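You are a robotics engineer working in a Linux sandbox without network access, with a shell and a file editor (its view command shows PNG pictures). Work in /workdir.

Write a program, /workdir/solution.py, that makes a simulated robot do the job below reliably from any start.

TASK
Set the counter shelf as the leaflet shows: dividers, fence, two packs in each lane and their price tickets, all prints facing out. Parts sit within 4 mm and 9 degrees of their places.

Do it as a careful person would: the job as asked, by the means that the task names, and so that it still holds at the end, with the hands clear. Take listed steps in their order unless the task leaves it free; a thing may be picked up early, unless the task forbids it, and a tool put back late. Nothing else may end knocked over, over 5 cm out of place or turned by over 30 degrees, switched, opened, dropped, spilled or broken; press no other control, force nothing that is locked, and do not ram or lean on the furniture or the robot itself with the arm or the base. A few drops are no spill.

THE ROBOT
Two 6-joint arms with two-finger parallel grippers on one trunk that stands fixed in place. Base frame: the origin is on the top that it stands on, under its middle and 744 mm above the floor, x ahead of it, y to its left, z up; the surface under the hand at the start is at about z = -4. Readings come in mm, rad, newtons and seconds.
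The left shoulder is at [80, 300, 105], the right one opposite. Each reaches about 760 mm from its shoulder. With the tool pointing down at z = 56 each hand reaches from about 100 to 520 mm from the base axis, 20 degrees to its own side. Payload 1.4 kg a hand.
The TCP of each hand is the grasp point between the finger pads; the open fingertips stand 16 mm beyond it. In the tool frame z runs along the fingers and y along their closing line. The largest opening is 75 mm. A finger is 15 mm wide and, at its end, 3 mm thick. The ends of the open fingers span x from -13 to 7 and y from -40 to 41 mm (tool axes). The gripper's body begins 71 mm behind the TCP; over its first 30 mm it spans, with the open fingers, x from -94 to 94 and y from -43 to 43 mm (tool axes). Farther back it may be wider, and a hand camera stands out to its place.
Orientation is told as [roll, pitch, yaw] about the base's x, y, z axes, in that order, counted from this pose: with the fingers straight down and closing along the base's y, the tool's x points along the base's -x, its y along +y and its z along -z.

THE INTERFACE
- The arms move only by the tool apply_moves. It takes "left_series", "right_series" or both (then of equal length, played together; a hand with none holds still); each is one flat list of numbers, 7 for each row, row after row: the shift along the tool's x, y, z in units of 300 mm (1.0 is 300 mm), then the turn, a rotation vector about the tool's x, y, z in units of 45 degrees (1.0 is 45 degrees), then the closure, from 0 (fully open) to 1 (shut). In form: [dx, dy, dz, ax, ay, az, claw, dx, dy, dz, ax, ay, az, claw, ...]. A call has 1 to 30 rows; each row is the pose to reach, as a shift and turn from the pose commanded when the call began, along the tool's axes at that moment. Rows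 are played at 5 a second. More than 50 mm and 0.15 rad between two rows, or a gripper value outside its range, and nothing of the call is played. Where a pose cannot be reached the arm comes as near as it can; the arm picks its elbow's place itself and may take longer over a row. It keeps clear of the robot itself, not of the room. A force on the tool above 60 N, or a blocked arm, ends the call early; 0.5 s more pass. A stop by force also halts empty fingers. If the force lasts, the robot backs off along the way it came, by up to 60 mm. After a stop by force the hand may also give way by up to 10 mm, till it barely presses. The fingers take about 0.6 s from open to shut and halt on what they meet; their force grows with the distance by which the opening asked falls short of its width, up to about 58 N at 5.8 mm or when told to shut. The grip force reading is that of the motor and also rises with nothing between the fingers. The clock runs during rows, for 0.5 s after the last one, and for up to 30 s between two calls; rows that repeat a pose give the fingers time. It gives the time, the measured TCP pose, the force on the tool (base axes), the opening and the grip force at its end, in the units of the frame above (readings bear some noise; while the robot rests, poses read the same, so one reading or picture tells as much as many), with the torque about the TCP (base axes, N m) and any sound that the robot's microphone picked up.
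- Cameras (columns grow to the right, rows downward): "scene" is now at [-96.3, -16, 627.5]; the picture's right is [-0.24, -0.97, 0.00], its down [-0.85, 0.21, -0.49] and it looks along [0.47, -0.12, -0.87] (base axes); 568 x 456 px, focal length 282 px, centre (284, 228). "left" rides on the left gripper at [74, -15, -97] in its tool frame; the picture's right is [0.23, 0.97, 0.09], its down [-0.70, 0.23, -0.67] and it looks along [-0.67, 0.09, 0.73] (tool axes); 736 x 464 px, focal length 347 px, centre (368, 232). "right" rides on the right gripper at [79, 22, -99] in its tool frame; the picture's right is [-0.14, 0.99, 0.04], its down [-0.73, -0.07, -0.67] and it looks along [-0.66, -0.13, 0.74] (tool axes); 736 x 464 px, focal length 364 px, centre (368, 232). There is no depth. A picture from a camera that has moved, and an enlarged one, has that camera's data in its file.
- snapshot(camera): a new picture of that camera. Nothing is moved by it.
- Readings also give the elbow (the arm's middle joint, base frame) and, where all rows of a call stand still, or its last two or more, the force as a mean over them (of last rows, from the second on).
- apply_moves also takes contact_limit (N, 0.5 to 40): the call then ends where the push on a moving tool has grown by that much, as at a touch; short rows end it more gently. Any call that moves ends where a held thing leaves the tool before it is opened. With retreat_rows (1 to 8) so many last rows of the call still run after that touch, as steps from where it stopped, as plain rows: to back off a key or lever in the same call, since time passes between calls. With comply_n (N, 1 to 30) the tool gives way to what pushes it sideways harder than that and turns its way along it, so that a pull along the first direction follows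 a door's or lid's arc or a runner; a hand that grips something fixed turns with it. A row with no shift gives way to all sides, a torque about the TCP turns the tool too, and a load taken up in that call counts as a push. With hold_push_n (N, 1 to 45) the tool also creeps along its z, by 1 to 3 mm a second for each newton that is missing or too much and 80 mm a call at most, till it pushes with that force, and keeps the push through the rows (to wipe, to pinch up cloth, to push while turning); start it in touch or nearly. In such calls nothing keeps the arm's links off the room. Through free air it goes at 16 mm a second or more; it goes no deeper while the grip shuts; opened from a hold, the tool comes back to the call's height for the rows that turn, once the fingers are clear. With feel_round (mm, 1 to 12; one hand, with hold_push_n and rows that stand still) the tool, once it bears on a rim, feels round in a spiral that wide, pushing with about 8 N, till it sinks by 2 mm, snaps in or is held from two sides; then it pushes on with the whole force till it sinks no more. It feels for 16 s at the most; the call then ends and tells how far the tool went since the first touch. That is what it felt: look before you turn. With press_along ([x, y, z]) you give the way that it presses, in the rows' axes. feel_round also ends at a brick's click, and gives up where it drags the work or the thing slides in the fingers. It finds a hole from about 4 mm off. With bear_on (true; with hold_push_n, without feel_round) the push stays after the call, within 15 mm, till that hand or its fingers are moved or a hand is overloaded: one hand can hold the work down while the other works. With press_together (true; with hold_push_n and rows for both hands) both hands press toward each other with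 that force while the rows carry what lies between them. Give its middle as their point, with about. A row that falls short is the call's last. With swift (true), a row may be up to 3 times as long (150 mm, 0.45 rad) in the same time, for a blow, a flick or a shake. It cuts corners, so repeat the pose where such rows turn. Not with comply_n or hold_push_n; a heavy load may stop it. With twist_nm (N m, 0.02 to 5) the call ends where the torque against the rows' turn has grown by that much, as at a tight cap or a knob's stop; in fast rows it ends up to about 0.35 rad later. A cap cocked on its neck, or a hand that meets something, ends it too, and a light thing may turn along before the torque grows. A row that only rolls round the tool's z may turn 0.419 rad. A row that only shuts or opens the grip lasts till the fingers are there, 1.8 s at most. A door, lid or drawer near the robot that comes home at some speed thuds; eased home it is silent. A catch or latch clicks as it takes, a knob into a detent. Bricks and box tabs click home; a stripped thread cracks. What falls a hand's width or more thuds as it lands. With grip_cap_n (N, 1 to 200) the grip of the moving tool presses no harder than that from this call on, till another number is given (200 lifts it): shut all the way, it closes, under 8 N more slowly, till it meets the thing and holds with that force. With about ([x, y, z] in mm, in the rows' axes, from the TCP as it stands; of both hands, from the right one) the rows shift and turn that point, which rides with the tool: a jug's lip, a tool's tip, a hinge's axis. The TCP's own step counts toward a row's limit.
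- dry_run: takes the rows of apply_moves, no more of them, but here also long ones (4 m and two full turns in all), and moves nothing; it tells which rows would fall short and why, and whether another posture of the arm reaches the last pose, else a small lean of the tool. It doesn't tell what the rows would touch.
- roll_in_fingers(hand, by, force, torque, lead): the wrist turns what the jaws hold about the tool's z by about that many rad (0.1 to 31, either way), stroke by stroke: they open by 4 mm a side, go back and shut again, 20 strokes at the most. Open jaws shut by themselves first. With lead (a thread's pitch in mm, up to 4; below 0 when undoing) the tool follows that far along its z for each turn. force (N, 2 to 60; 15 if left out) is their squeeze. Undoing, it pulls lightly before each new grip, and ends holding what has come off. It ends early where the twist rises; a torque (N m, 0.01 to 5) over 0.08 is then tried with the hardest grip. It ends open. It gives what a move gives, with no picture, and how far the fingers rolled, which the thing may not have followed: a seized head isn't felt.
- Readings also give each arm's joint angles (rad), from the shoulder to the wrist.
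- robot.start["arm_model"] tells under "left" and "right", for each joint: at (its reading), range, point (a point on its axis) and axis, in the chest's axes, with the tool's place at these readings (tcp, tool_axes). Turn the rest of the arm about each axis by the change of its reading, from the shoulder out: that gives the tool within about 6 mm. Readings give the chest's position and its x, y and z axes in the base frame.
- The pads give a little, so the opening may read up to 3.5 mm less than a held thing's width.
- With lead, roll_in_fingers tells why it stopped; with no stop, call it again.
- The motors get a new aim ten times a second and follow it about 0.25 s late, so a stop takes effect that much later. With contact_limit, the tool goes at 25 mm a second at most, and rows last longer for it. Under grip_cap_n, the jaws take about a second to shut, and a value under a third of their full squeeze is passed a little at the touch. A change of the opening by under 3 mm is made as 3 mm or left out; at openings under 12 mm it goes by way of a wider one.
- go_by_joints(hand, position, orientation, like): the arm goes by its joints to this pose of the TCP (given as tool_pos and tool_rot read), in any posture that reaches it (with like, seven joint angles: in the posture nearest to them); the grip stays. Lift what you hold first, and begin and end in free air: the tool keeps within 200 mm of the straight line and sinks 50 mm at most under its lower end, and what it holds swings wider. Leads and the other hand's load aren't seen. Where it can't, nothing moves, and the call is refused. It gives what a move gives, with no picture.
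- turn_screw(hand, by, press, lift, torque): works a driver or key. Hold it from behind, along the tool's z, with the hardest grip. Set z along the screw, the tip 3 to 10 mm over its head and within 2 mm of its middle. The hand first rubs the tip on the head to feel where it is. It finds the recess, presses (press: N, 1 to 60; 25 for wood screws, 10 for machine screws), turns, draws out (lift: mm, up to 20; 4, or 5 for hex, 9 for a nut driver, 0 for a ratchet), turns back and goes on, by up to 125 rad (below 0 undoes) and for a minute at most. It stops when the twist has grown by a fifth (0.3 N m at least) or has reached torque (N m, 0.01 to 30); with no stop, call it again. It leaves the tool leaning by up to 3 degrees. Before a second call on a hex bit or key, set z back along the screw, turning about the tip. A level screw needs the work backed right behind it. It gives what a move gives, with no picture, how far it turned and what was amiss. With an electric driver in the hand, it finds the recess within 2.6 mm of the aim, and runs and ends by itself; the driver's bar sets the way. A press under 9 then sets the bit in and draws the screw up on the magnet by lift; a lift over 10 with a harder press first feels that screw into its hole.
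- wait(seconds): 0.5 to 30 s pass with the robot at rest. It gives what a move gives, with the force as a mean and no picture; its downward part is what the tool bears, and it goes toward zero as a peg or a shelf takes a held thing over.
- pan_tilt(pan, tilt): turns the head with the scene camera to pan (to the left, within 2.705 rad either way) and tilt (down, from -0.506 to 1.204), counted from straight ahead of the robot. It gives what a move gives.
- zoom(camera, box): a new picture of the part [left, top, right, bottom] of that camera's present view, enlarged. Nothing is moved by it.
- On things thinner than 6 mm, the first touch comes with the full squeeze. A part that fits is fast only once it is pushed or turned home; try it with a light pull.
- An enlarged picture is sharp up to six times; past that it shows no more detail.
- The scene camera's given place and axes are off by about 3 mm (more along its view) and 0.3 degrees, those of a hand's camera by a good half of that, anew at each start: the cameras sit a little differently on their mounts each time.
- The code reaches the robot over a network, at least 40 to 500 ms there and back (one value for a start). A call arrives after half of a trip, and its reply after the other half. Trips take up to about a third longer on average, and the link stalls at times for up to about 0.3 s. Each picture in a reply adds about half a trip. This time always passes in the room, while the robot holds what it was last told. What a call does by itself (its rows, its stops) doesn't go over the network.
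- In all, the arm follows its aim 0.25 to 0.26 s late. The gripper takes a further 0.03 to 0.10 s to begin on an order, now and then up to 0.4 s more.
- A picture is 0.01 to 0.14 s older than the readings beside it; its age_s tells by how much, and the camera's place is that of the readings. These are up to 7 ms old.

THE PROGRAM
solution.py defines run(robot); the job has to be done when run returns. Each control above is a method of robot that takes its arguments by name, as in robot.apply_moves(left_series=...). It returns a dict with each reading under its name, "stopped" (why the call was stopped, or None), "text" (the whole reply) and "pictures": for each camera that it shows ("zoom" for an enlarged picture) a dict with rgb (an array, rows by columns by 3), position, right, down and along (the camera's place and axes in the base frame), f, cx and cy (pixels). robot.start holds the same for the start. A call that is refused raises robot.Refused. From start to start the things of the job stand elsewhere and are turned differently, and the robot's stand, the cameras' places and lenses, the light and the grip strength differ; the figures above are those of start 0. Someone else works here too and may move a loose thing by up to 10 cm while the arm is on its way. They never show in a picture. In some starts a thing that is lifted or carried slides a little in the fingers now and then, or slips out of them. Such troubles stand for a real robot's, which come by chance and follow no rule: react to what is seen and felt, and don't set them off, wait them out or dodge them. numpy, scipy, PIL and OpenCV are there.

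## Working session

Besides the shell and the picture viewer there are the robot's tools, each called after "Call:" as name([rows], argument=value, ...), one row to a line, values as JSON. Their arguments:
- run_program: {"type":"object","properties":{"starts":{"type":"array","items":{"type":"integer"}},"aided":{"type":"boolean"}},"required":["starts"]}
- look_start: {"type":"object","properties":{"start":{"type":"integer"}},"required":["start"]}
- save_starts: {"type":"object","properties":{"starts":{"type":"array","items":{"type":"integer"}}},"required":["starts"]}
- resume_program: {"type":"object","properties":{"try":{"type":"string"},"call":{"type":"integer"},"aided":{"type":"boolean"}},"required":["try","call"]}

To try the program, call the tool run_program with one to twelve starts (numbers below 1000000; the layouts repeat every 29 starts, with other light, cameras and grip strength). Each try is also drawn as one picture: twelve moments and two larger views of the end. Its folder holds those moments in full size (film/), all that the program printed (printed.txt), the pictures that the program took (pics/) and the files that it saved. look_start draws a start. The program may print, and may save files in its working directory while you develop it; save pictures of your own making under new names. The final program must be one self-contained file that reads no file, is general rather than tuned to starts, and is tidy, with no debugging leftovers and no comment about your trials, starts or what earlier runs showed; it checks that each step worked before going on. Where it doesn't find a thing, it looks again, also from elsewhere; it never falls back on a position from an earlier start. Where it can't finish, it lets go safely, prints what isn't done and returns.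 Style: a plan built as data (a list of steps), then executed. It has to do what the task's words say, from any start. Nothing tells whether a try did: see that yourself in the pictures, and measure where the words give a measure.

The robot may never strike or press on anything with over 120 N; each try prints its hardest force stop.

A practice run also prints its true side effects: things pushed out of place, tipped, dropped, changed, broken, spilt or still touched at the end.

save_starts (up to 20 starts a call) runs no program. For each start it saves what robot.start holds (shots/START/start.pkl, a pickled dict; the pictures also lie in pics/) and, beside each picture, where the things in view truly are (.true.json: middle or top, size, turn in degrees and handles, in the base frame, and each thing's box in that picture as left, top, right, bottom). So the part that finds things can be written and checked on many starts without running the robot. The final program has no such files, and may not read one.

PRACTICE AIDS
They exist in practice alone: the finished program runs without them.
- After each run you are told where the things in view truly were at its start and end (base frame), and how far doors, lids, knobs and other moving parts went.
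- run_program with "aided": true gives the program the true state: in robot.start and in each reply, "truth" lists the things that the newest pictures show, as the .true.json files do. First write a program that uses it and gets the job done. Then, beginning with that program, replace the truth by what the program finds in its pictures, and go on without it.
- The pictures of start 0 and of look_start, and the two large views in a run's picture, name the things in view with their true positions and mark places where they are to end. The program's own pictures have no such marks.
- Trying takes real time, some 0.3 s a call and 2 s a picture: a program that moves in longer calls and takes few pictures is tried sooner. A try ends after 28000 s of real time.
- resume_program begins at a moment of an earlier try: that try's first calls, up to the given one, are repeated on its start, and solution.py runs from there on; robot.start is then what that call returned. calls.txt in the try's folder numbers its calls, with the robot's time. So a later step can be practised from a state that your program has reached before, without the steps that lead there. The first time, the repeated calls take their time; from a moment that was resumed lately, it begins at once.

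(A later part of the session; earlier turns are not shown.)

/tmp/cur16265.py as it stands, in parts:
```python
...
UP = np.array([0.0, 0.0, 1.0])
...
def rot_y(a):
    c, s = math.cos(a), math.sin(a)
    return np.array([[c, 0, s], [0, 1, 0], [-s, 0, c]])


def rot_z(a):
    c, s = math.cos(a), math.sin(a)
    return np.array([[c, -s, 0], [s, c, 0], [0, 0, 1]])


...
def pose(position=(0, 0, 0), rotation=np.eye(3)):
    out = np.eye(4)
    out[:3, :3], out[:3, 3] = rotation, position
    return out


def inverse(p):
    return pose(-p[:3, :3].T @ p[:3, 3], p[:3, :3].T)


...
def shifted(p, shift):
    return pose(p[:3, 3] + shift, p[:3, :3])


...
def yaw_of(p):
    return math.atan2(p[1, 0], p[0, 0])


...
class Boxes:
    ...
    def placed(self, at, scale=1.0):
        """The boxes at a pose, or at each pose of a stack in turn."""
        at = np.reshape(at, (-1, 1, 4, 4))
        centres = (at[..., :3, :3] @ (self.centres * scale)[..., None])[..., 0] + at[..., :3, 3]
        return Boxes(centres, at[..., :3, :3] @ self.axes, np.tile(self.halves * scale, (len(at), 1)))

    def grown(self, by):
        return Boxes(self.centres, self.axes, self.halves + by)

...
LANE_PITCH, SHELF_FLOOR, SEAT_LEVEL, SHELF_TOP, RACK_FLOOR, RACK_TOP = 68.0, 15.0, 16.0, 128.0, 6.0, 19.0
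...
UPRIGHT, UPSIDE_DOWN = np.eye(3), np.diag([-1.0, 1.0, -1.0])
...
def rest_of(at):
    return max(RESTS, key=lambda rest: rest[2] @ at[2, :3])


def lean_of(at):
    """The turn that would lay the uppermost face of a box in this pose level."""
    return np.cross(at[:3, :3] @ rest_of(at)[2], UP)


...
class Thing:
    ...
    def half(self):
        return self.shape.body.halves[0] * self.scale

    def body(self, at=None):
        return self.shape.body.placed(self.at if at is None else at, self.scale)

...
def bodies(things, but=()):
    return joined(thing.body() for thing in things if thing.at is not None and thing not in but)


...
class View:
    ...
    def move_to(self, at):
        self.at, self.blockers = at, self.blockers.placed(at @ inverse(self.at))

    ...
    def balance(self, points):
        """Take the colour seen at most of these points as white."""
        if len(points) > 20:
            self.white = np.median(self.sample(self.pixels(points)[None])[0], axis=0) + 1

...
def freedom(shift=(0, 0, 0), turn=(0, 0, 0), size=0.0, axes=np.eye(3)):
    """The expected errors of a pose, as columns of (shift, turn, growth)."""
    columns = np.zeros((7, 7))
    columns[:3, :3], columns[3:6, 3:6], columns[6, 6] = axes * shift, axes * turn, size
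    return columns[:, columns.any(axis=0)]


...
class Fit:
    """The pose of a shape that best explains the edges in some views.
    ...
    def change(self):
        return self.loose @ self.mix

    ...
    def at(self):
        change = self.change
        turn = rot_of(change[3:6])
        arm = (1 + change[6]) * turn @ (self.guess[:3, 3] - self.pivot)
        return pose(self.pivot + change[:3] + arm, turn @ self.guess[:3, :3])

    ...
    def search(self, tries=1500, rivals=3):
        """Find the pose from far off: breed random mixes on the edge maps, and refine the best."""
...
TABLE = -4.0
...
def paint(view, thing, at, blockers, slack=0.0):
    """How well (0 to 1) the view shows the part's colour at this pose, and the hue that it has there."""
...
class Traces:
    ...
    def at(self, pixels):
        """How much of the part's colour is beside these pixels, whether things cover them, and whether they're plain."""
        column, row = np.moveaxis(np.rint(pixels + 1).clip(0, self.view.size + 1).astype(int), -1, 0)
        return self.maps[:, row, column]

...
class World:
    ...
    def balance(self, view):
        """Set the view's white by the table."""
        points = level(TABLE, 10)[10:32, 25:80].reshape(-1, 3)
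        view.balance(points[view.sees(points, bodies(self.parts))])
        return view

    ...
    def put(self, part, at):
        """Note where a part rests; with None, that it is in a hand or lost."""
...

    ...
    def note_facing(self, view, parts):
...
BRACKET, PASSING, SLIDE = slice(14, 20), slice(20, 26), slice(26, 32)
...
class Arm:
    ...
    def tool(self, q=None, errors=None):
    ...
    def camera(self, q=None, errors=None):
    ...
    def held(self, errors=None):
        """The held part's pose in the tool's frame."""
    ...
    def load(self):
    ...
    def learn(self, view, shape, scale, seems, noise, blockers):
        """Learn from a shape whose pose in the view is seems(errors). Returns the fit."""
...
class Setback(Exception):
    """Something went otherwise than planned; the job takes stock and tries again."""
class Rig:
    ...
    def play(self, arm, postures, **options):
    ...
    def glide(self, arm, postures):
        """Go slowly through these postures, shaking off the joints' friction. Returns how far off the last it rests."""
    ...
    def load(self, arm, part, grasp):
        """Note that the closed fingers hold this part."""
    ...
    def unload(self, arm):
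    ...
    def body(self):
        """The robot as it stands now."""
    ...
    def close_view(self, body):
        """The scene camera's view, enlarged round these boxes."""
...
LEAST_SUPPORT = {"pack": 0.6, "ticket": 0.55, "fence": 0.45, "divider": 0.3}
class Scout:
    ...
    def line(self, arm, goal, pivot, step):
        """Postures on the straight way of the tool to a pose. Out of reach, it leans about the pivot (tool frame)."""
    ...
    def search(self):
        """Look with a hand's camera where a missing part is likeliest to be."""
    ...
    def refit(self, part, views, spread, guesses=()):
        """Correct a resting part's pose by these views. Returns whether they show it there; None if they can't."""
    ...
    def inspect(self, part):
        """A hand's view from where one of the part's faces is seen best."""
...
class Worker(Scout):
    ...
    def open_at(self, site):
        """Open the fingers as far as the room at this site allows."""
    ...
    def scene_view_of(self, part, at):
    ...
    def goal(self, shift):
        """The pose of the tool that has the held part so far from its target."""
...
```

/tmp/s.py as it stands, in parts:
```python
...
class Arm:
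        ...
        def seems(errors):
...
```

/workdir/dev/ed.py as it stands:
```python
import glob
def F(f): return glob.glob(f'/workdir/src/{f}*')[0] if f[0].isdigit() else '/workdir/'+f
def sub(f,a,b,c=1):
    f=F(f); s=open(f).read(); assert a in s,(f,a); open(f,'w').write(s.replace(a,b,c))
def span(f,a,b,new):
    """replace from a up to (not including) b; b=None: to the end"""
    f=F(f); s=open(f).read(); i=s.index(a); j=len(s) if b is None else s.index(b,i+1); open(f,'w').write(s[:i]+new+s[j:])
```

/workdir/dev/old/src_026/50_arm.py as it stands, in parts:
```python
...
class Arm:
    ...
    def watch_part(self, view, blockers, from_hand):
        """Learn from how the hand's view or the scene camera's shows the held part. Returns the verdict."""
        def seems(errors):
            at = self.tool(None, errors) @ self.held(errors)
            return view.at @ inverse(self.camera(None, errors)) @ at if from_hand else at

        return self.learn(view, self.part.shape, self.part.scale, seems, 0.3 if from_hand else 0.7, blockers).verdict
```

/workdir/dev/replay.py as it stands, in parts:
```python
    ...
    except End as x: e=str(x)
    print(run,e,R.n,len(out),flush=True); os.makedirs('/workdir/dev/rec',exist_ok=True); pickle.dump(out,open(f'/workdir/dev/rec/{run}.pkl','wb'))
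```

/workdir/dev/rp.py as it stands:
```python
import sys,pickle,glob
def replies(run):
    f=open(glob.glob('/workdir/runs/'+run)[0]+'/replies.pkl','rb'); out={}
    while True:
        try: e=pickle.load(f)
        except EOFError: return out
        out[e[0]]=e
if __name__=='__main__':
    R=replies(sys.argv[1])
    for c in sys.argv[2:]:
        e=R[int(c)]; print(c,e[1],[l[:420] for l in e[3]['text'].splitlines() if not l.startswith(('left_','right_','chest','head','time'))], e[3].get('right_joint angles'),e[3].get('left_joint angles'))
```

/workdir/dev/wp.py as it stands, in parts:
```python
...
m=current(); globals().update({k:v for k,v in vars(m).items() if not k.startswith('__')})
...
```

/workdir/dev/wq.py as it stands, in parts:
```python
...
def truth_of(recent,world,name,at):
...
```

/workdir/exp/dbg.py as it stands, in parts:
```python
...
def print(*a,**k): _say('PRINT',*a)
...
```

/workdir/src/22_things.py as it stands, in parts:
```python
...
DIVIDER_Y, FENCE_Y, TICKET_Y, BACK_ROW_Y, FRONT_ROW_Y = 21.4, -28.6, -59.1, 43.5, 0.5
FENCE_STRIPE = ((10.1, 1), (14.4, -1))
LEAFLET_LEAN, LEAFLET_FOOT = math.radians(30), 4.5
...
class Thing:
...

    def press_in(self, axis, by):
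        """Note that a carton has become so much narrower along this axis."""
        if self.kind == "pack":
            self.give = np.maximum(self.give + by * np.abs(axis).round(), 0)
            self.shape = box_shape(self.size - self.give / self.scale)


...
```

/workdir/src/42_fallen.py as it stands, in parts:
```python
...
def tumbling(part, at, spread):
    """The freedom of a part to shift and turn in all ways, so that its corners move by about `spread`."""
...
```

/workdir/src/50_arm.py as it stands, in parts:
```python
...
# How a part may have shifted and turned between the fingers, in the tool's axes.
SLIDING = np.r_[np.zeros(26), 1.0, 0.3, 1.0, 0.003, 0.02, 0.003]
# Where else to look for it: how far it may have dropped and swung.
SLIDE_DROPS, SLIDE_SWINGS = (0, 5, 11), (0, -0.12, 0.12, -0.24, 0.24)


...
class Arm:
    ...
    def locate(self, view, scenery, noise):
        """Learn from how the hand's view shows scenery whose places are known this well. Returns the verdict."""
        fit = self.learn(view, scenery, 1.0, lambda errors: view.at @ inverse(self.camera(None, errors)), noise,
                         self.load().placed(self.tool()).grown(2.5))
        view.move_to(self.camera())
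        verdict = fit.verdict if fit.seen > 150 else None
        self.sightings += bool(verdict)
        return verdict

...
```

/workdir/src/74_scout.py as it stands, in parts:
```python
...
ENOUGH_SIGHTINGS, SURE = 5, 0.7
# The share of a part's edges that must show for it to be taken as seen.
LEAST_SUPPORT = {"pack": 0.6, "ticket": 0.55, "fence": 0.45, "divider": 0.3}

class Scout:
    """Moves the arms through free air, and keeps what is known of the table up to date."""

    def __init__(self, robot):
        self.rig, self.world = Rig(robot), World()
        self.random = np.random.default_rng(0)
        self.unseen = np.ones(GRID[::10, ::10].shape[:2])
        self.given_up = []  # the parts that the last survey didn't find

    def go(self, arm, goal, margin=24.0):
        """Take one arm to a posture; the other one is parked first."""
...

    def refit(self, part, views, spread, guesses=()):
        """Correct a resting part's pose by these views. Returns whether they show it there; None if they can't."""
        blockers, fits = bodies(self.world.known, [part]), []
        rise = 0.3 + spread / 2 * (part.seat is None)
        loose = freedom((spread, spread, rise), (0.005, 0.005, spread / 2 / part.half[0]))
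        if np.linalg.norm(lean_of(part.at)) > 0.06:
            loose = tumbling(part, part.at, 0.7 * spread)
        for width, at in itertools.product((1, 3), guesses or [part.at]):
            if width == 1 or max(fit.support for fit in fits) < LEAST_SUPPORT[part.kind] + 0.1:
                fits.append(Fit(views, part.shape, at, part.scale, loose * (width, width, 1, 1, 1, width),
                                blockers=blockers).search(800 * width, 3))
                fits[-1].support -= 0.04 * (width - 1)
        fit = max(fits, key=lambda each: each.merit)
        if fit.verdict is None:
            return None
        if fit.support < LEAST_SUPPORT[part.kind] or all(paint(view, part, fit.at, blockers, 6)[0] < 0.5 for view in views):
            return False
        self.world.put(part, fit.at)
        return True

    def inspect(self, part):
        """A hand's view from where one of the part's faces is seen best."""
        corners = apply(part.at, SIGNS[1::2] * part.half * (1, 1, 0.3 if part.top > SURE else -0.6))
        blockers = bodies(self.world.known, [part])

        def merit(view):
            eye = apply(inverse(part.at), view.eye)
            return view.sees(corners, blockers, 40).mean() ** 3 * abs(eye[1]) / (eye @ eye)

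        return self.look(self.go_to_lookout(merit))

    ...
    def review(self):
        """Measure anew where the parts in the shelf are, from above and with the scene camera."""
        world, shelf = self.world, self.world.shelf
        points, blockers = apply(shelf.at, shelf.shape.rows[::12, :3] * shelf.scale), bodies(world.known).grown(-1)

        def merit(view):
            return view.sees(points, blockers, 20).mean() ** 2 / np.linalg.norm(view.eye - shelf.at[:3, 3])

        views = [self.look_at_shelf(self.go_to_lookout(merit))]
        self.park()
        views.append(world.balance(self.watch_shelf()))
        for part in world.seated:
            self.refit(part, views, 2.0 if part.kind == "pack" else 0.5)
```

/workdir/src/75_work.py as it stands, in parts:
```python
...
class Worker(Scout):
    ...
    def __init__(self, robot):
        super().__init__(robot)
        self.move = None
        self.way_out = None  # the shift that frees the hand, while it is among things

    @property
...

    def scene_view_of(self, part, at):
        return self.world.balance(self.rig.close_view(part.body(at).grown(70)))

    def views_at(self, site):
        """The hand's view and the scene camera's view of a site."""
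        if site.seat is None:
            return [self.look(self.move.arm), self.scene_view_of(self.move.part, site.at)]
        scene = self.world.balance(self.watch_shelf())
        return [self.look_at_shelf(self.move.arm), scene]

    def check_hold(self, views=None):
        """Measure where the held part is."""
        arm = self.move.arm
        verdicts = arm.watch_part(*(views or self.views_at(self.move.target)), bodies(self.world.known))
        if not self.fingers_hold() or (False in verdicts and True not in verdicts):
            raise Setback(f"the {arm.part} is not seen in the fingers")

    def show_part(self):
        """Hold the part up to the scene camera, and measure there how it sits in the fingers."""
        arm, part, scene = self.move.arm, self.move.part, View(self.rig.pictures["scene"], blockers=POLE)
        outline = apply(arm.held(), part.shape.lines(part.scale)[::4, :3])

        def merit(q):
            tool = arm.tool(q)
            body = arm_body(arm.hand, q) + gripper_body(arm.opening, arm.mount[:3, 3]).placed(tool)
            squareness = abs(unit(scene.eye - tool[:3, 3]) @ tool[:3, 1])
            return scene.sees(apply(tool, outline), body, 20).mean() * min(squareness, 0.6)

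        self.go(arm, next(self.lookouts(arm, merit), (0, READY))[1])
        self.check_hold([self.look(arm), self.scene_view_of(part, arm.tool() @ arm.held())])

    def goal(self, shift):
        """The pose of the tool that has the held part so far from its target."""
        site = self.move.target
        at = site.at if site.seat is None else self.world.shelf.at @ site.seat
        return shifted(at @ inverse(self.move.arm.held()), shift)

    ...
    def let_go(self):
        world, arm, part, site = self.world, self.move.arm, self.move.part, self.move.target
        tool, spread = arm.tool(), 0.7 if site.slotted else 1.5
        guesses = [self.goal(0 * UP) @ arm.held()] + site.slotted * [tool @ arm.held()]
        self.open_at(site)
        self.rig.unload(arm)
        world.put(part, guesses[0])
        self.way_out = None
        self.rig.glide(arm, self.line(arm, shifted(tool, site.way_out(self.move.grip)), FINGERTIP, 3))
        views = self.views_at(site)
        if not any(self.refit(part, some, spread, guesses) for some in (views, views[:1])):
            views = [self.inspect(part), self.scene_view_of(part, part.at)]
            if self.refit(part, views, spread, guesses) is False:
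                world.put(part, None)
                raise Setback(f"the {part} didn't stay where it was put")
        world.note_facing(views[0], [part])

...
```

```bash
cd /workdir/dev && (python replay.py 043_start62 > /tmp/r1 2>&1 &) ; cat > lq.py <<'EOF'
from wp import *
for run in sys.argv[1:]:
    for kind,n,(sup,seen),_,blob in [r for r in pickle.load(open(f'/workdir/dev/rec/{run}.pkl','rb')) if r[0]=='locate']:
        if sup>.5: continue
        o=f'{run[2:].replace("_start"," ")} c{n} {seen}'
        for fin,wide in ((99,0),(1.8,0),(1.8,1)):
            arm,view,shape,noise=pickle.loads(blob); m.FINEST=fin; t0=arm.tool()
            arm.covariance[PASSING,PASSING]+=wide*np.diag(np.repeat([2.,.012],3)**2)
            f=arm.learn(view,shape,1.0,lambda e:view.at@inverse(arm.camera(None,e)),noise,arm.load().placed(arm.tool()).grown(2.5))
            o+=f' | {f.support:.2f}'
        print(o,noise,f.change[:6]*[1,1,1,57,57,57],flush=True)
EOF
python lq.py 043_start57 042_start57 043_start71 042_start59 042_start51
```

```text
3 57 c239 155 | 0.25 | 0.39 | 0.92 0.3 [-1.9 -2.   1.6 -0.3  0.1 -0. ]
3 57 c255 223 | 0.50 | 0.84 | 0.85 1.5 [-0.2  1.7 -1.1 -0.1  0.4  0.2]
3 57 c255 156 | 0.33 | 0.54 | 0.92 0.3 [-0.4  1.4 -0.8 -0.2  0.3  0.2]
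3 57 c277 258 | 0.47 | 0.88 | 0.91 1.5 [-2.   1.4 -1.8 -0.2  0.4  0. ]
3 57 c277 227 | 0.23 | 0.69 | 0.91 0.3 [-1.5  1.2 -0.9 -0.3  0.3  0.1]
3 57 c290 126 | 0.14 | 0.53 | 0.95 0.3 [ 1.5 -0.4  1.3 -0.  -0.2  0.1]
3 57 c293 149 | 0.36 | 0.88 | 0.94 0.3 [ 0.4  0.6 -1.3  0.1  0.1  0. ]
3 57 c299 143 | 0.29 | 0.51 | 0.93 0.3 [ 0.7 -0.8  1.4 -0.  -0.1 -0.1]
3 57 c305 131 | 0.48 | 0.72 | 0.94 0.3 [-0.7  0.7 -0.5 -0.1  0.2  0.2]
3 57 c876 372 | 0.47 | 0.48 | 0.64 1.5 [ 0.8  2.6  0.  -2.   0.2 -1.4]
3 57 c878 409 | 0.47 | 0.51 | 0.68 1.5 [ 0.5  0.3 -1.3 -1.7  0.5 -2. ]
3 57 c880 338 | 0.49 | 0.57 | 0.68 1.5 [-1.2 -0.6 -0.   0.9 -0.1  0.1]
3 57 c896 197 | 0.14 | 0.23 | 0.77 0.3 [-0.7  1.6 -2.2  0.3  0.2  0.2]
3 57 c899 162 | 0.38 | 0.38 | 0.51 1.5 [ 4.8 -0.3  0.5 -0.  -0.8 -1. ]
3 57 c908 193 | 0.31 | 0.68 | 0.79 0.3 [ 1.4 -0.7  1.6 -0.1 -0.2  0.1]
3 57 c911 135 | 0.46 | 0.46 | 0.55 1.5 [ 3.   0.8  1.   0.5 -0.7 -0.9]
3 57 c926 156 | 0.41 | 0.52 | 0.78 0.3 [ 0.6  0.9 -1.   0.1  0.1  0.2]
3 57 c929 177 | 0.16 | 0.21 | 0.79 0.3 [ 1.2 -0.9  4.  -0.2 -0.4  0.1]
3 57 c1527 71 | 0.45 | 0.89 | 0.90 0.3 [ 0.2  0.   0.2 -0.1 -0.  -0. ]
3 57 c2248 168 | 0.49 | 0.60 | 0.79 1.5 [ 1.4  0.2 -1.1 -0.8 -0.1 -1. ]
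3 57 c2255 62 | 0.46 | 0.81 | 0.87 0.3 [-0.   0.4  0.2  0.  -0.1  0.1]
3 57 c2367 141 | 0.49 | 0.82 | 0.86 1.5 [ 0.8  0.7  1.1  0.  -0.1  0.1]
2 57 c218 142 | 0.40 | 0.83 | 0.93 0.3 [-1.2 -1.1 -0.2 -0.1  0.2 -0.1]
2 57 c221 131 | 0.20 | 0.79 | 0.93 0.3 [-1.  -1.9  0.1 -0.1  0.1 -0.2]
2 57 c227 223 | 0.34 | 0.80 | 0.92 0.3 [-1.7  0.4 -0.9 -0.3  0.4 -0. ]
2 57 c237 130 | 0.08 | 0.49 | 0.92 0.3 [ 0.8 -3.1  2.4 -0.2 -0.2 -0.1]
2 57 c240 144 | 0.48 | 0.89 | 0.94 0.3 [-0.7 -0.4 -1.2 -0.   0.2  0. ]
2 57 c771 390 | 0.50 | 0.51 | 0.63 1.5 [ 0.1  2.6 -0.6 -1.9  0.1 -1.5]
2 57 c773 413 | 0.47 | 0.49 | 0.60 1.5 [-0.3 -0.2 -4.5 -1.4  0.2 -1.9]
2 57 c775 340 | 0.47 | 0.51 | 0.64 1.5 [ 0.2 -0.7  0.1  0.9 -0.1 -0.8]
2 57 c1297 71 | 0.36 | 0.87 | 0.90 0.3 [-0.5  0.7 -0.1 -0.  -0.  -0. ]
2 57 c2011 108 | 0.42 | 0.59 | 0.73 0.3 [ 0.5  0.5  0.4  0.1  0.1 -0. ]
2 57 c2018 176 | 0.44 | 0.56 | 0.70 1.5 [ 1.6  0.  -0.3  0.1 -0.1 -1.1]
2 57 c2021 65 | 0.42 | 0.67 | 0.86 0.3 [-0.   0.5  0.3 -0.1 -0.   0. ]
2 57 c2489 243 | 0.41 | 0.41 | 0.41 1.5 [ 1.3 -0.3  0.  -0.1 -0.3  0.2]
3 71 c962 599 | 0.48 | 0.56 | 0.57 1.5 [ 1.4  0.3  1.6 -0.2 -0.2 -0. ]
3 71 c964 474 | 0.47 | 0.55 | 0.57 1.5 [-1.9 -0.4 -0.2 -0.1  0.   0.4]
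2 59 c1914 92 | 0.42 | 0.67 | 0.76 0.3 [-0.2  0.6  0.3  0.1 -0.1 -0.1]
2 59 c1917 93 | 0.40 | 0.60 | 0.76 0.3 [-0.3  0.1 -0.   0.1 -0.2 -0.2]
2 51 c537 163 | 0.45 | 0.60 | 0.60 1.5 [-1.9 -0.5  0.9 -0.   0.1  0.1]
2 51 c549 184 | 0.48 | 0.59 | 0.59 1.5 [-0.1  0.1  0.2 -0.1 -0.1 -0. ]
2 51 c551 187 | 0.47 | 0.65 | 0.66 1.5 [-0.1  0.5  0.6  0.1 -0.3  0.1]
2 51 c631 385 | 0.46 | 0.60 | 0.67 0.3 [-0.   1.1 -0.1 -0.1  0.2  0.2]
2 51 c644 505 | 0.50 | 0.59 | 0.59 1.5 [-0.7 -0.7 -0.2  0.1  0.3 -0.1]
2 51 c674 183 | 0.29 | 0.41 | 0.44 1.5 [-1.6  1.5  0.8  0.2  0.   0.3]
2 51 c675 183 | 0.27 | 0.39 | 0.47 1.5 [-1.5  1.7  1.   0.3  0.1  0.3]
2 51 c678 151 | 0.13 | 0.32 | 0.42 1.5 [-2.2  1.   0.7  0.2  0.1  0.4]
2 51 c681 154 | 0.20 | 0.30 | 0.39 1.5 [-2.7  0.4  0.8  0.1  0.2  0.4]
2 51 c845 167 | 0.32 | 0.35 | 0.41 1.5 [-4.   0.8  0.6  0.2  0.3  0.5]
2 51 c846 169 | 0.33 | 0.35 | 0.42 1.5 [-4.2  0.1 -0.6 -0.2  0.4  0.5]
2 51 c849 183 | 0.34 | 0.40 | 0.47 1.5 [-2.  -0.  -0.   0.2  0.4  0.3]
2 51 c852 177 | 0.32 | 0.34 | 0.46 1.5 [-2.1 -0.7 -0.8  0.1  0.4  0.2]
2 51 c855 172 | 0.32 | 0.37 | 0.40 1.5 [-1.8 -0.5  1.1  0.2  0.1  0.1]
2 51 c858 172 | 0.32 | 0.36 | 0.41 1.5 [-2.3 -1.4  0.9  0.3  0.2 -0. ]
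2 51 c975 307 | 0.49 | 0.50 | 0.45 1.5 [-1.1 -2.   1.3  0.3  0.3 -0.6]
2 51 c2012 159 | 0.50 | 0.52 | 0.49 1.5 [-0.5  0.3 -0.1  0.   0.1  0.2]
```

```bash
cd /workdir && grep -n "def tumbling" -A8 src/42_fallen.py; grep -n "def paint" -A16 src/*.py | cut -d- -f3- | cut -c1-140; python - <<'EOF'
import sys; sys.path.insert(0,'dev')
from ed import *
sub('50','''SLIDING = np.r_[np.zeros(26), 1.0, 0.3, 1.0, 0.003, 0.02, 0.003]''','''SLIDING = np.r_[np.zeros(26), 1.0, 0.4, 1.0, 0.01, 0.02, 0.005]''')
sub('50','''(0, 5, 11), (0, -0.12, 0.12, -0.24, 0.24)
''','''(0, 5, 11, 17), (0, -0.12, 0.12, -0.24, 0.24)
# How far the tool may shift and turn all at once, as a joint falls through its play.
BACKLASH = np.repeat([0, 2.0, 0.012, 0], [20, 3, 3, 6])
''')
span('50','''        fit = self.learn(view, scenery, 1.0, lambda''','''        view.move_to(self.camera())''','''        def seems(errors):
            return view.at @ inverse(self.camera(None, errors))

        errors, covariance, outcomes = self.errors, self.covariance, []
        for jolted in (False, True):
            self.errors, self.covariance = errors, covariance + np.diag(jolted * BACKLASH) ** 2
            fit = self.learn(view, scenery, 1.0, seems, noise, self.load().placed(self.tool()).grown(2.5))
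            outcomes.append((fit.support - jolted * (0.03 + 5 / (fit.seen + 1)), self.errors, self.covariance, fit))
            if fit.support > 0.85:
                break
        _, self.errors, self.covariance, fit = max(outcomes, key=lambda each: each[0])
''')
sub('22','''FENCE_STRIPE =''','''SLOT_DEPTH = {"divider": 12.0, "fence": 12.0, "ticket": 9.0}
FENCE_STRIPE =''')
sub('22','''    def press_in(self''','''    def ways_to_rest(self, at):
        """The poses that it may have there: in a slot, a plate is home, or rides on the rim with one end."""
        if self.seat is None or self.kind not in SLOT_DEPTH or rest_of(at) is not UPRIGHT:
            return [at]
        home = pose((*at[:2, 3], TABLE + SEAT_LEVEL * self.scale + self.half[2]), rot_z(yaw_of(at)))
        rise = SLOT_DEPTH[self.kind] * self.scale / 2
        return [home, *(home @ pose(UP * rise, rot_y(end * rise / self.half[0])) for end in (-1, 1))]

    def press_in(self''')
span('74','''        loose = freedom((spread, spread, rise)''','''        fit = max(fits, key=lambda each: each.merit)''','''        standing = freedom((spread, spread, rise), (0.005, 0.005, spread / 2 / part.half[0]))
        guesses = [(at, 0.05 * (rank > 0)) for guess in guesses or [part.at]
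                   for rank, at in enumerate(part.ways_to_rest(guess))]
        for width, (at, rarity) in itertools.product((1, 3), guesses):
            if width == 1 or max(fit.support for fit in fits) < LEAST_SUPPORT[part.kind] + 0.1:
                loose = tumbling(part, at, 0.7 * spread) if np.linalg.norm(lean_of(at)) > 0.06 else standing
                fits.append(Fit(views, part.shape, at, part.scale, loose * (width, width, 1, 1, 1, width),
                                blockers=blockers).search(800 * width, 3))
                fits[-1].support -= rarity + 0.04 * (width - 1)
''')
EOF
cat > dev/rq.py <<'EOF'
from wq import *
class S(Scout):
    def __init__(s,w): s.world=w
for run in sys.argv[1:]:
    res=[]
    for kind,n,name,truth,blob in [r for r in pickle.load(open(f'/workdir/dev/rec/{run}.pkl','rb')) if r[0].startswith('refit')]:
        world,part,a,k=pickle.loads(blob); F=[]; se=Fit.search
        def s2(s,*x): F.append(s); return se(s,*x)
        Fit.search=s2; v=S(world).refit(part,*a,**k); Fit.search=se; f=max(F,key=lambda f:f.merit)
        res.append((run,n,name,kind[6:],v,f.support,f.seen,math.degrees(np.linalg.norm(lean_of(f.at))),truth_of(truth,world,name,f.at),[round(x.support,2) for x in F[:3]]))
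    pickle.dump(res,open(f'/tmp/rq_{run}.pkl','wb'))
EOF
cat > dev/rqs.py <<'EOF'
import pickle,glob,numpy as np,collections
np.set_printoptions(precision=2,suppress=True,linewidth=200)
R=[r for f in sorted(glob.glob('/tmp/rq_*.pkl')) for r in pickle.load(open(f,'rb'))]
for kind in ('divider','fence','ticket','pack'):
    for who in ('let_go','review','find_again'):
        S=[r for r in R if kind in r[2] and r[3]==who]
        if not S: continue
        E=np.abs([r[8] for r in S if r[8] is not None and r[4]])
        print(kind,who,dict(collections.Counter(r[4] for r in S)),'sup',np.percentile([r[5] for r in S if r[6]>24],[0,2,10,50]),'rms',np.sqrt((E**2).mean(0)),'max',E.max(0).round(1))
np.set_printoptions(precision=1)
for r in R:
    if r[4] is False or r[7]>1.8 or r[8] is not None and np.abs(r[8]).max()>2.8: print(r[0][2:].replace('_start',' '),*r[1:5],round(r[5],2),r[6],'tilt',round(r[7],1),*r[8:])
EOF
cat /tmp/r1; cd dev; ls rec | sed 's/.pkl//' | sort -r | timeout 570 xargs -P2 -n1 python rq.py; python rqs.py
```

```text
119:def tumbling(part, at, spread):
120-    """The freedom of a part to shift and turn in all ways, so that its corners move by about `spread`."""
121-    return freedom((spread,) * 3, spread / np.sqrt(part.half @ part.half - part.half ** 2), axes=at[:3, :3])
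src/40_survey.py:31:def paint(view, thing, at, blockers, slack=0.0):
    """How well (0 to 1) the view shows the part's colour at this pose, and the hue that it has there."""
    low = {"pack": -0.85, "fence": -0.2}.get(thing.kind, 0.7)
    lattice = itertools.product(np.linspace(-0.88, 0.88, 12), (-0.8, 0, 0.8) if thing.kind == "pack" else (0,),
                                np.linspace(low, 0.95, 5))
    points = apply(at, np.array(list(lattice)) * thing.half)
    tint = view.tint(points[view.sees(points, blockers)])
    if thing.kind == "divider":
        return np.sum(has_colour(tint, thing.paint, slack)) / max(tint.shape[1], 12), 0.0
    hues = tint[0, has_colour(tint, thing.paint, slack + 4 * (thing.kind == "pack"))]
    return min(1.0, 2 * len(hues) / max(tint.shape[1], 12)), float(np.median(hues)) if len(hues) else 0.0


class Face:
    """The front or the back of a part, whichever is turned to a view."""

    def __init__(self, view, part, blockers):
divider let_go {True: 36, None: 1} sup [0.56 0.56 0.65 0.79] rms [0.4  0.85 0.33 0.03] max [0.8 2.3 0.7 0.1]
divider review {True: 333, False: 40, None: 13} sup [0.44 0.63 0.71 0.84] rms [0.44 0.76 1.04 1.23] max [2.  2.4 7.1 8.2]
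divider find_again {True: 9} sup [0.72 0.72 0.72 0.78] rms [0.33 1.76 1.69 2.76] max [0.6 4.1 5.1 8.3]
fence let_go {True: 12} sup [0.87 0.87 0.87 0.93] rms [0.56 0.34 0.35 0.04] max [1.5 0.6 0.6 0.1]
fence review {True: 102, False: 1} sup [0.76 0.78 0.83 0.89] rms [0.48 0.35 0.35 0.05] max [1.4 1.  0.7 0.1]
fence find_again {True: 6} sup [0.82 0.82 0.83 0.89] rms [1.97 0.36 2.49 1.09] max [2.7 0.6 5.9 2.5]
ticket let_go {True: 45} sup [0.64 0.73 0.77 0.84] rms [0.5  0.6  0.3  1.28] max [1.  1.8 0.5 8. ]
ticket review {True: 110} sup [0.61 0.73 0.77 0.85] rms [0.53 0.65 0.33 0.02] max [1.1 1.6 0.6 0.1]
ticket find_again {True: 4} sup [0.75 0.75 0.75 0.78] rms [0.69 1.98 1.93 7.55] max [1.3 2.2 3.8 8. ]
pack let_go {True: 98} sup [0.66 0.72 0.79 0.86] rms [0.49 0.73 0.26 0.05] max [1.3 2.2 0.6 0.1]
pack review {True: 519} sup [0.64 0.74 0.8  0.88] rms [0.44 0.59 0.28 0.1 ] max [1.4 1.6 1.  0.4]
pack find_again {True: 7} sup [0.84 0.84 0.86 0.93] rms [0.21 0.51 0.17 0.18] max [0.4 0.9 0.2 0.2]
2 49 1323 divider review True 0.63 46 tilt 8.2 [0.6 0.8 5.9 8.2] [0.62, 0.52, 0.63]
2 51 1947 orange ticket let_go True 0.64 104 tilt 0.0 [ 0.6 -1.8  0.2 -8. ] [0.61, 0.39, 0.39]
2 51 1955 orange ticket find_again True 0.83 32 tilt 13.9 [-1.3 -2.2  3.8  6. ] [0.74, 0.83, 0.7]
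2 51 1956 orange ticket find_again True 0.78 107 tilt 0.0 [ 0.5 -2.   0.2 -8. ] [0.78, 0.57, 0.58]
2 51 1958 orange ticket find_again True 0.78 57 tilt 0.0 [-0.1 -2.1  0.2 -8. ] [0.78, 0.75, 0.4]
2 51 1960 orange ticket find_again True 0.75 67 tilt 0.0 [ 0.  -1.5  0.2 -8. ] [0.75, 0.66, 0.6]
2 51 2068 divider review True 0.75 45 tilt 8.2 [0.3 1.2 5.7 8.2] [0.71, 0.63, 0.75]
2 52 1564 divider review True 0.65 75 tilt 8.2 [ 0.1 -0.6  5.8  8.2] [0.63, 0.46, 0.65]
2 57 2030 divider review False 0.84 48 tilt 0.0 [-0.   0.1  0.1  0. ] [0.84, 0.57, 0.63]
2 57 2030 divider review False 0.74 47 tilt 0.0 [-0.2 -0.2  0.2  0. ] [0.74, 0.62, 0.71]
2 57 2074 divider review False 0.8 47 tilt 0.0 [-0.2 -0.2  0.2  0. ] [0.8, 0.52, 0.61]
2 57 2074 divider review False 0.74 48 tilt 0.0 [-0.1 -0.1  0.1  0. ] [0.74, 0.58, 0.68]
2 57 2220 divider review False 0.79 49 tilt 0.0 [ 0.  -0.   0.1  0. ] [0.79, 0.56, 0.64]
2 57 2624 divider review False 0.84 45 tilt 0.0 [-0.2 -0.1  0.2  0. ] [0.84, 0.6, 0.52]
2 57 2624 divider review False 0.74 50 tilt 0.0 [-0.1 -0.3  0.1  0. ] [0.74, 0.65, 0.68]
2 57 2624 divider review False 0.77 47 tilt 0.0 [ 0.2 -0.5  0.2  0. ] [0.77, 0.68, 0.67]
2 57 2671 divider review False 0.85 52 tilt 0.0 [-0.   0.   0.2  0. ] [0.85, 0.56, 0.58]
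2 57 2671 divider review False 0.7 48 tilt 0.0 [-0.1 -0.2  0.1  0. ] [0.7, 0.54, 0.59]
2 57 2671 divider review False 0.86 48 tilt 0.0 [ 0.4 -0.3  0.2  0. ] [0.86, 0.61, 0.64]
2 58 1378 divider review False 0.87 52 tilt 0.0 [-0.2  0.6 -0.7  0. ] [0.87, 0.6, 0.65]
2 58 1378 divider review False 0.85 48 tilt 0.0 [ 0.6  1.3 -0.7  0. ] [0.85, 0.66, 0.62]
2 58 1860 divider review False 0.84 50 tilt 0.0 [-0.2  0.6 -0.7  0. ] [0.84, 0.61, 0.66]
2 58 1860 divider review False 0.87 47 tilt 0.0 [-0.3  0.1 -0.7  0. ] [0.87, 0.69, 0.62]
2 58 1860 divider review False 0.7 46 tilt 0.0 [ 0.6  1.3 -0.7  0. ] [0.7, 0.53, 0.69]
2 58 1976 divider review False 0.88 40 tilt 0.0 [ 0.6  1.3 -0.7  0. ] [0.88, 0.71, 0.71]
2 59 2089 divider review False 0.63 27 tilt 0.0 [0.7 0.8 0.1 0. ] [0.63, 0.4, 0.52]
2 59 2089 divider review False 0.72 28 tilt 0.0 [0.6 0.1 0.1 0. ] [0.72, 0.62, 0.57]
2 60 1124 divider review False 0.83 25 tilt 0.0 [ 0.3  1.  -0.7  0. ] [0.83, 0.64, 0.51]
2 62 1778 divider review False 0.8 33 tilt 0.0 [ 0.2 -1.3 -0.1  0. ] [0.8, 0.5, 0.71]
3 57 638 fence <genexpr> True 0.76 159 tilt 2.6 [-10.1   0.   -0.8  -0.4] [0.28, 0.42, 0.76]
3 57 645 fence find_again True 0.87 66 tilt 2.5 [-2.7  0.  -0.8 -0.5] [0.82, 0.7, 0.87]
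3 57 647 fence find_again True 0.85 66 tilt 2.5 [-2.7  0.3 -0.8 -0.5] [0.75, 0.67, 0.85]
3 57 649 fence find_again True 0.82 63 tilt 2.5 [-2.7  0.2 -0.8 -0.5] [0.67, 0.55, 0.82]
3 57 2260 divider review False 0.79 46 tilt 0.0 [ 0.7 -0.5  0.1  0. ] [0.79, 0.65, 0.63]
3 57 2260 divider review False 0.71 42 tilt 8.2 [0.3 1.1 6.1 8.2] [0.69, 0.71, 0.63]
3 57 2260 divider review False 0.92 44 tilt 0.0 [0.4 0.5 0.2 0. ] [0.92, 0.68, 0.68]
3 57 2393 divider review False 0.61 47 tilt 0.0 [ 0.7 -0.6  0.2  0. ] [0.61, 0.49, 0.58]
3 57 2393 divider review False 0.66 65 tilt 8.2 [0.3 0.8 6.1 8.2] [0.51, 0.51, 0.66]
3 57 2393 divider review False 0.66 44 tilt 0.0 [0.4 0.7 0.2 0. ] [0.66, 0.54, 0.61]
3 62 334 divider <genexpr> True 0.79 83 tilt 8.2 [-0.7 -2.3  6.4  8.2] [0.78, 0.69, 0.75]
3 62 719 divider <genexpr> True 0.68 47 tilt 8.2 [ 0.   0.4 -0.6  1.2] [0.16, 0.68, 0.28]
3 62 741 divider review True 0.44 186 tilt 8.3 [ 1.2  0.2 -0.8  1.3] [0.31, 0.44, 0.24]
3 62 748 divider find_again True 0.9 77 tilt 8.2 [-0.6  4.1  5.1  8.3] [0.9, 0.87, 0.9]
3 62 786 divider review True 0.54 183 tilt 8.1 [-0.1  0.7 -0.7  1.1] [0.25, 0.21, 0.21]
3 62 823 fence find_again True 0.91 37 tilt 2.5 [-0.5 -0.1  5.9  2.5] [0.87, 0.91, 0.75]
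3 62 852 divider review True 0.44 171 tilt 8.2 [ 1.5  0.3 -0.8  1.3] [0.41, 0.44, 0.29]
3 62 1168 divider review True 0.54 54 tilt 0.0 [ 2.   0.4 -7.1 -7. ] [0.54, 0.23, 0.44]
3 62 1533 divider review None 0.84 14 tilt 0.0 [ 1.9  0.4 -7.1 -7. ] [0.84, 0.19, 0.34]
3 62 1533 divider review True 0.65 62 tilt 8.2 [-0.4 -1.7  6.3  8.2] [0.65, 0.65, 0.61]
3 62 1533 fence review False 0.83 145 tilt 0.1 [-0.3  0.2 -0.6  0.1] [0.83, 0.61, 0.55]
3 62 1927 divider review True 0.56 39 tilt 0.0 [ 1.9  0.4 -7.1 -7. ] [0.56, 0.2, 0.24]
3 62 1927 divider review True 0.75 56 tilt 8.2 [-0.7  1.1  6.4  8.2] [0.62, 0.75, 0.57]
3 66 1646 divider review False 0.84 43 tilt 0.0 [ 0.2 -0.2 -0.7  0. ] [0.84, 0.59, 0.62]
3 66 1863 divider review False 0.95 43 tilt 0.0 [ 0.2 -0.2 -0.7  0. ] [0.95, 0.69, 0.75]
3 69 1348 divider review False 0.9 47 tilt 0.0 [-0.3 -0.8 -0.1  0. ] [0.9, 0.52, 0.56]
3 69 1348 divider review False 0.9 46 tilt 0.0 [-0.  -0.6 -0.1  0. ] [0.9, 0.6, 0.63]
3 69 1491 divider review False 0.91 46 tilt 0.0 [-0.3 -0.6 -0.1  0. ] [0.91, 0.66, 0.64]
3 69 1491 divider review False 0.9 49 tilt 0.0 [ 0.1 -0.5 -0.1  0. ] [0.9, 0.56, 0.6]
3 70 1084 divider review False 0.86 81 tilt 0.0 [-0.8 -0.9  0.1  0. ] [0.86, 0.56, 0.54]
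3 71 1239 divider review False 0.81 25 tilt 0.0 [-0.   0.9  0.3  0. ] [0.81, 0.58, 0.62]
3 72 1643 divider review True 0.78 48 tilt 8.2 [ 0.  -0.1  6.1  8.2] [0.71, 0.56, 0.78]
3 87 1327 divider review False 0.78 44 tilt 0.0 [-0.2  0.9 -0.7  0. ] [0.78, 0.6, 0.54]
3 87 1811 divider review False 0.73 44 tilt 0.0 [-0.2  0.9 -0.7  0. ] [0.73, 0.57, 0.57]
3 87 1907 divider review False 0.68 49 tilt 0.0 [ 0.3  0.7 -0.7  0. ] [0.68, 0.61, 0.6]
3 87 1907 divider review False 0.7 49 tilt 0.0 [ 0.5 -0.1 -0.7  0. ] [0.7, 0.64, 0.58]
3 87 1907 divider review False 0.76 51 tilt 0.0 [-0.6  0.5 -0.7  0. ] [0.76, 0.53, 0.63]
```

```bash
cd /workdir && python - <<'EOF'
import sys; sys.path.insert(0,'dev')
from ed import *
span('74','''# The share of a part's edges that must show''','''

class Scout''','''# The share of a part's edges that must show for it to be taken as seen, and for no wider search to be needed.
SUPPORT = {"pack": (0.6, 0.7), "ticket": (0.55, 0.65), "fence": (0.45, 0.6), "divider": (0.3, 0.5)}
''')
span('74','''    def refit(self''','''    def inspect(self''','''    def scene_view_of(self, part, at):
        return self.world.balance(self.rig.close_view(part.body(at).grown(70)))

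    def refit(self, part, views, spread, guesses=()):
        """Correct a resting part's pose by these views. Returns whether they show it there; None if they can't."""
        blockers, guesses, (least, ample) = bodies(self.world.known, [part]), guesses or [part.at], SUPPORT[part.kind]
        rise = 0.3 + spread / 2 * (part.seat is None)
        standing = freedom((spread, spread, rise), (0.005, 0.005, spread / 2 / part.half[0]))

        def fit_from(at, width):
            loose = tumbling(part, at, 0.7 * spread) if np.linalg.norm(lean_of(at)) > 0.06 else standing
            found = Fit(views, part.shape, at, part.scale, loose * (width, width, 1, 1, 1, width), blockers=blockers)
            found.search(800 * width, 3).support -= 0.04 * (width - 1)
            return found

        fits = [fit_from(at, 1) for at in guesses]
        if max(fit.support for fit in fits) < ample:
            fits += [fit_from(at, 3) for guess in guesses for at in part.ways_to_rest(guess)]
        fit = max(fits, key=lambda each: each.merit)
        if fit.verdict is None:
            return None
        shaded = part.shape.faint and part.seat is not None  # white takes on the colour of the packs beside it
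        if fit.support < least or not (shaded or any(paint(view, part, fit.at, blockers, 6)[0] > 0.5 for view in views)):
            return False
        self.world.put(part, fit.at)
        return True

    def look_closer(self, part, spread, guesses=()):
        """Look from elsewhere at a part that the last views didn't show. If it isn't there, it counts as lost."""
        views = [self.inspect(part), self.scene_view_of(part, part.at)]
        if self.refit(part, views, spread, guesses) is False:
            self.world.put(part, None)
            raise Setback(f"the {part} didn't stay where it was put")
        return views

''')
sub('74','''        for part in world.seated:
            self.refit(part, views, 2.0 if part.kind == "pack" else 0.5)''','''        for part in world.seated:
            spread = 2.0 if part.kind == "pack" else 0.5
            if self.refit(part, views, spread) is False:
                self.look_closer(part, spread)''')
sub('75','''    def scene_view_of(self, part, at):
        return self.world.balance(self.rig.close_view(part.body(at).grown(70)))

''','')
span('75','''        guesses = [self.goal(0 * UP) @ arm.held()] + site''','''        self.way_out = None
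        self.rig.glide(arm, self.line(arm, shifted(tool, site.way_out''','''        meant, left = self.goal(0 * UP) @ arm.held(), tool @ arm.held()
        self.open_at(site)
        self.rig.unload(arm)
        world.put(part, meant)
        guesses = [meant] + site.slotted * part.ways_to_rest(left)[:1]
''')
span('75','''            views = [self.inspect(part), self.scene''','''        world.note_facing(views[0], [part])''','''            views = self.look_closer(part, spread, guesses)
''')
sub('dev/rq.py',"world,part,a,k=pickle.loads(blob);","world,part,a,k=pickle.loads(blob); a=(*a[:2],[g if i==0 else part.ways_to_rest(g)[0] for i,g in enumerate(a[2])]) if len(a)>2 else a; kind=kind.replace('<genexpr>','let_go');")
EOF
cd dev; ls rec | sed 's/.pkl//' | sort -r | timeout 570 xargs -P2 -n1 python rq.py; python rqs.py; cd ..; python dev/rp.py 043_start68 1330 | cut -c1-600
```

```text
divider let_go {True: 75, None: 1} sup [0.56 0.6  0.68 0.79] rms [0.38 0.84 0.34 0.15] max [1.  2.4 0.8 1.3]
divider review {True: 373, None: 13} sup [0.51 0.59 0.7  0.83] rms [0.44 0.77 0.78 0.62] max [1.9 2.4 7.  6.9]
divider find_again {True: 9} sup [0.76 0.76 0.78 0.83] rms [0.35 1.79 2.45 0.38] max [0.6 2.2 2.6 0.5]
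fence let_go {True: 25} sup [0.66 0.75 0.86 0.93] rms [0.8  0.46 1.39 0.59] max [3.  1.2 6.7 3. ]
fence review {True: 102, False: 1} sup [0.74 0.77 0.83 0.89] rms [0.48 0.36 0.38 0.11] max [1.4 1.  0.7 0.3]
fence find_again {True: 6} sup [0.82 0.82 0.85 0.88] rms [1.98 0.71 2.56 1.2 ] max [2.7 0.9 3.6 1.7]
ticket let_go {True: 93} sup [0.64 0.75 0.77 0.84] rms [0.51 0.71 0.36 0.9 ] max [1.1 1.8 0.7 8. ]
ticket review {True: 110} sup [0.61 0.73 0.77 0.84] rms [0.55 0.65 0.41 0.16] max [1.1 1.7 1.1 0.5]
ticket find_again {False: 1, True: 3} sup [0.73 0.73 0.74 0.74] rms [0.38 1.99 0.72 7.9 ] max [0.5 2.2 0.7 7.9]
pack let_go {True: 194} sup [0.65 0.72 0.79 0.87] rms [0.49 0.71 0.29 0.05] max [1.7 2.2 1.  0.1]
pack review {True: 519} sup [0.64 0.74 0.8  0.88] rms [0.44 0.59 0.28 0.1 ] max [1.4 1.6 1.  0.4]
pack find_again {True: 7} sup [0.84 0.84 0.86 0.93] rms [0.21 0.51 0.17 0.18] max [0.4 0.9 0.2 0.2]
2 51 1947 orange ticket let_go True 0.64 104 tilt 0.0 [ 0.6 -1.8  0.2 -8. ] [0.61, 0.61, 0.64]
2 51 1955 orange ticket find_again False 0.75 65 tilt 0.1 [ 3.4 -7.   0.8 -7.9] [0.75]
2 51 1956 orange ticket find_again True 0.74 111 tilt 0.1 [ 0.5 -2.2  0.7 -7.9] [0.74]
2 51 1958 orange ticket find_again True 0.77 59 tilt 0.1 [-0.4 -2.2  0.7 -7.9] [0.77]
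2 51 1960 orange ticket find_again True 0.73 70 tilt 0.1 [-0.3 -1.5  0.7 -7.9] [0.73]
3 57 638 fence let_go True 0.66 172 tilt 0.0 [-3.   1.2 -6.7 -3. ] [0.28, 0.66]
3 57 645 fence find_again True 0.88 68 tilt 1.3 [-2.7  0.5 -3.6 -1.7] [0.88]
3 57 647 fence find_again True 0.89 66 tilt 1.3 [-2.7  0.9 -3.6 -1.7] [0.89]
3 57 649 fence find_again True 0.82 67 tilt 1.3 [-2.7  0.9 -3.6 -1.7] [0.82]
3 62 719 divider let_go True 0.71 47 tilt 8.2 [ 0.1  2.4 -0.5  1.3] [0.16, 0.12, 0.58]
3 62 741 divider review True 0.63 186 tilt 8.2 [ 0.2 -0.1 -0.7  1.2] [0.31, 0.29, 0.63]
3 62 786 divider review True 0.59 183 tilt 8.1 [-0.1  0.7 -0.7  1.1] [0.25, 0.13, 0.59]
3 62 852 divider review True 0.7 172 tilt 8.3 [ 0.2  0.  -0.7  1.3] [0.41, 0.35, 0.7]
3 62 1168 divider review True 0.54 54 tilt 0.1 [ 1.9  0.4 -7.  -6.9] [0.54]
3 62 1533 divider review None 0.81 14 tilt 0.1 [ 1.9  0.4 -7.  -6.9] [0.81]
3 62 1533 fence review False 0.83 145 tilt 0.1 [-0.3  0.2 -0.6  0.1] [0.83]
3 62 1927 divider review True 0.56 39 tilt 0.1 [ 1.9  0.4 -7.  -6.9] [0.56]
1330 apply_moves ["left hand out of reach, approached as far as the arm can: row 2 (row 2: the arm would meet the robot's body; short by 5.0 mm and 0.017 rad)", "left joints allow a turn about the tool's z of: [0.0, -1.396]"] [0.019, -0.593, 0.0, 1.501, -0.19, 1.593, -0.021] [0.611, -0.593, 0.0, 2.346, 1.431, 1.388, -1.487]
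```

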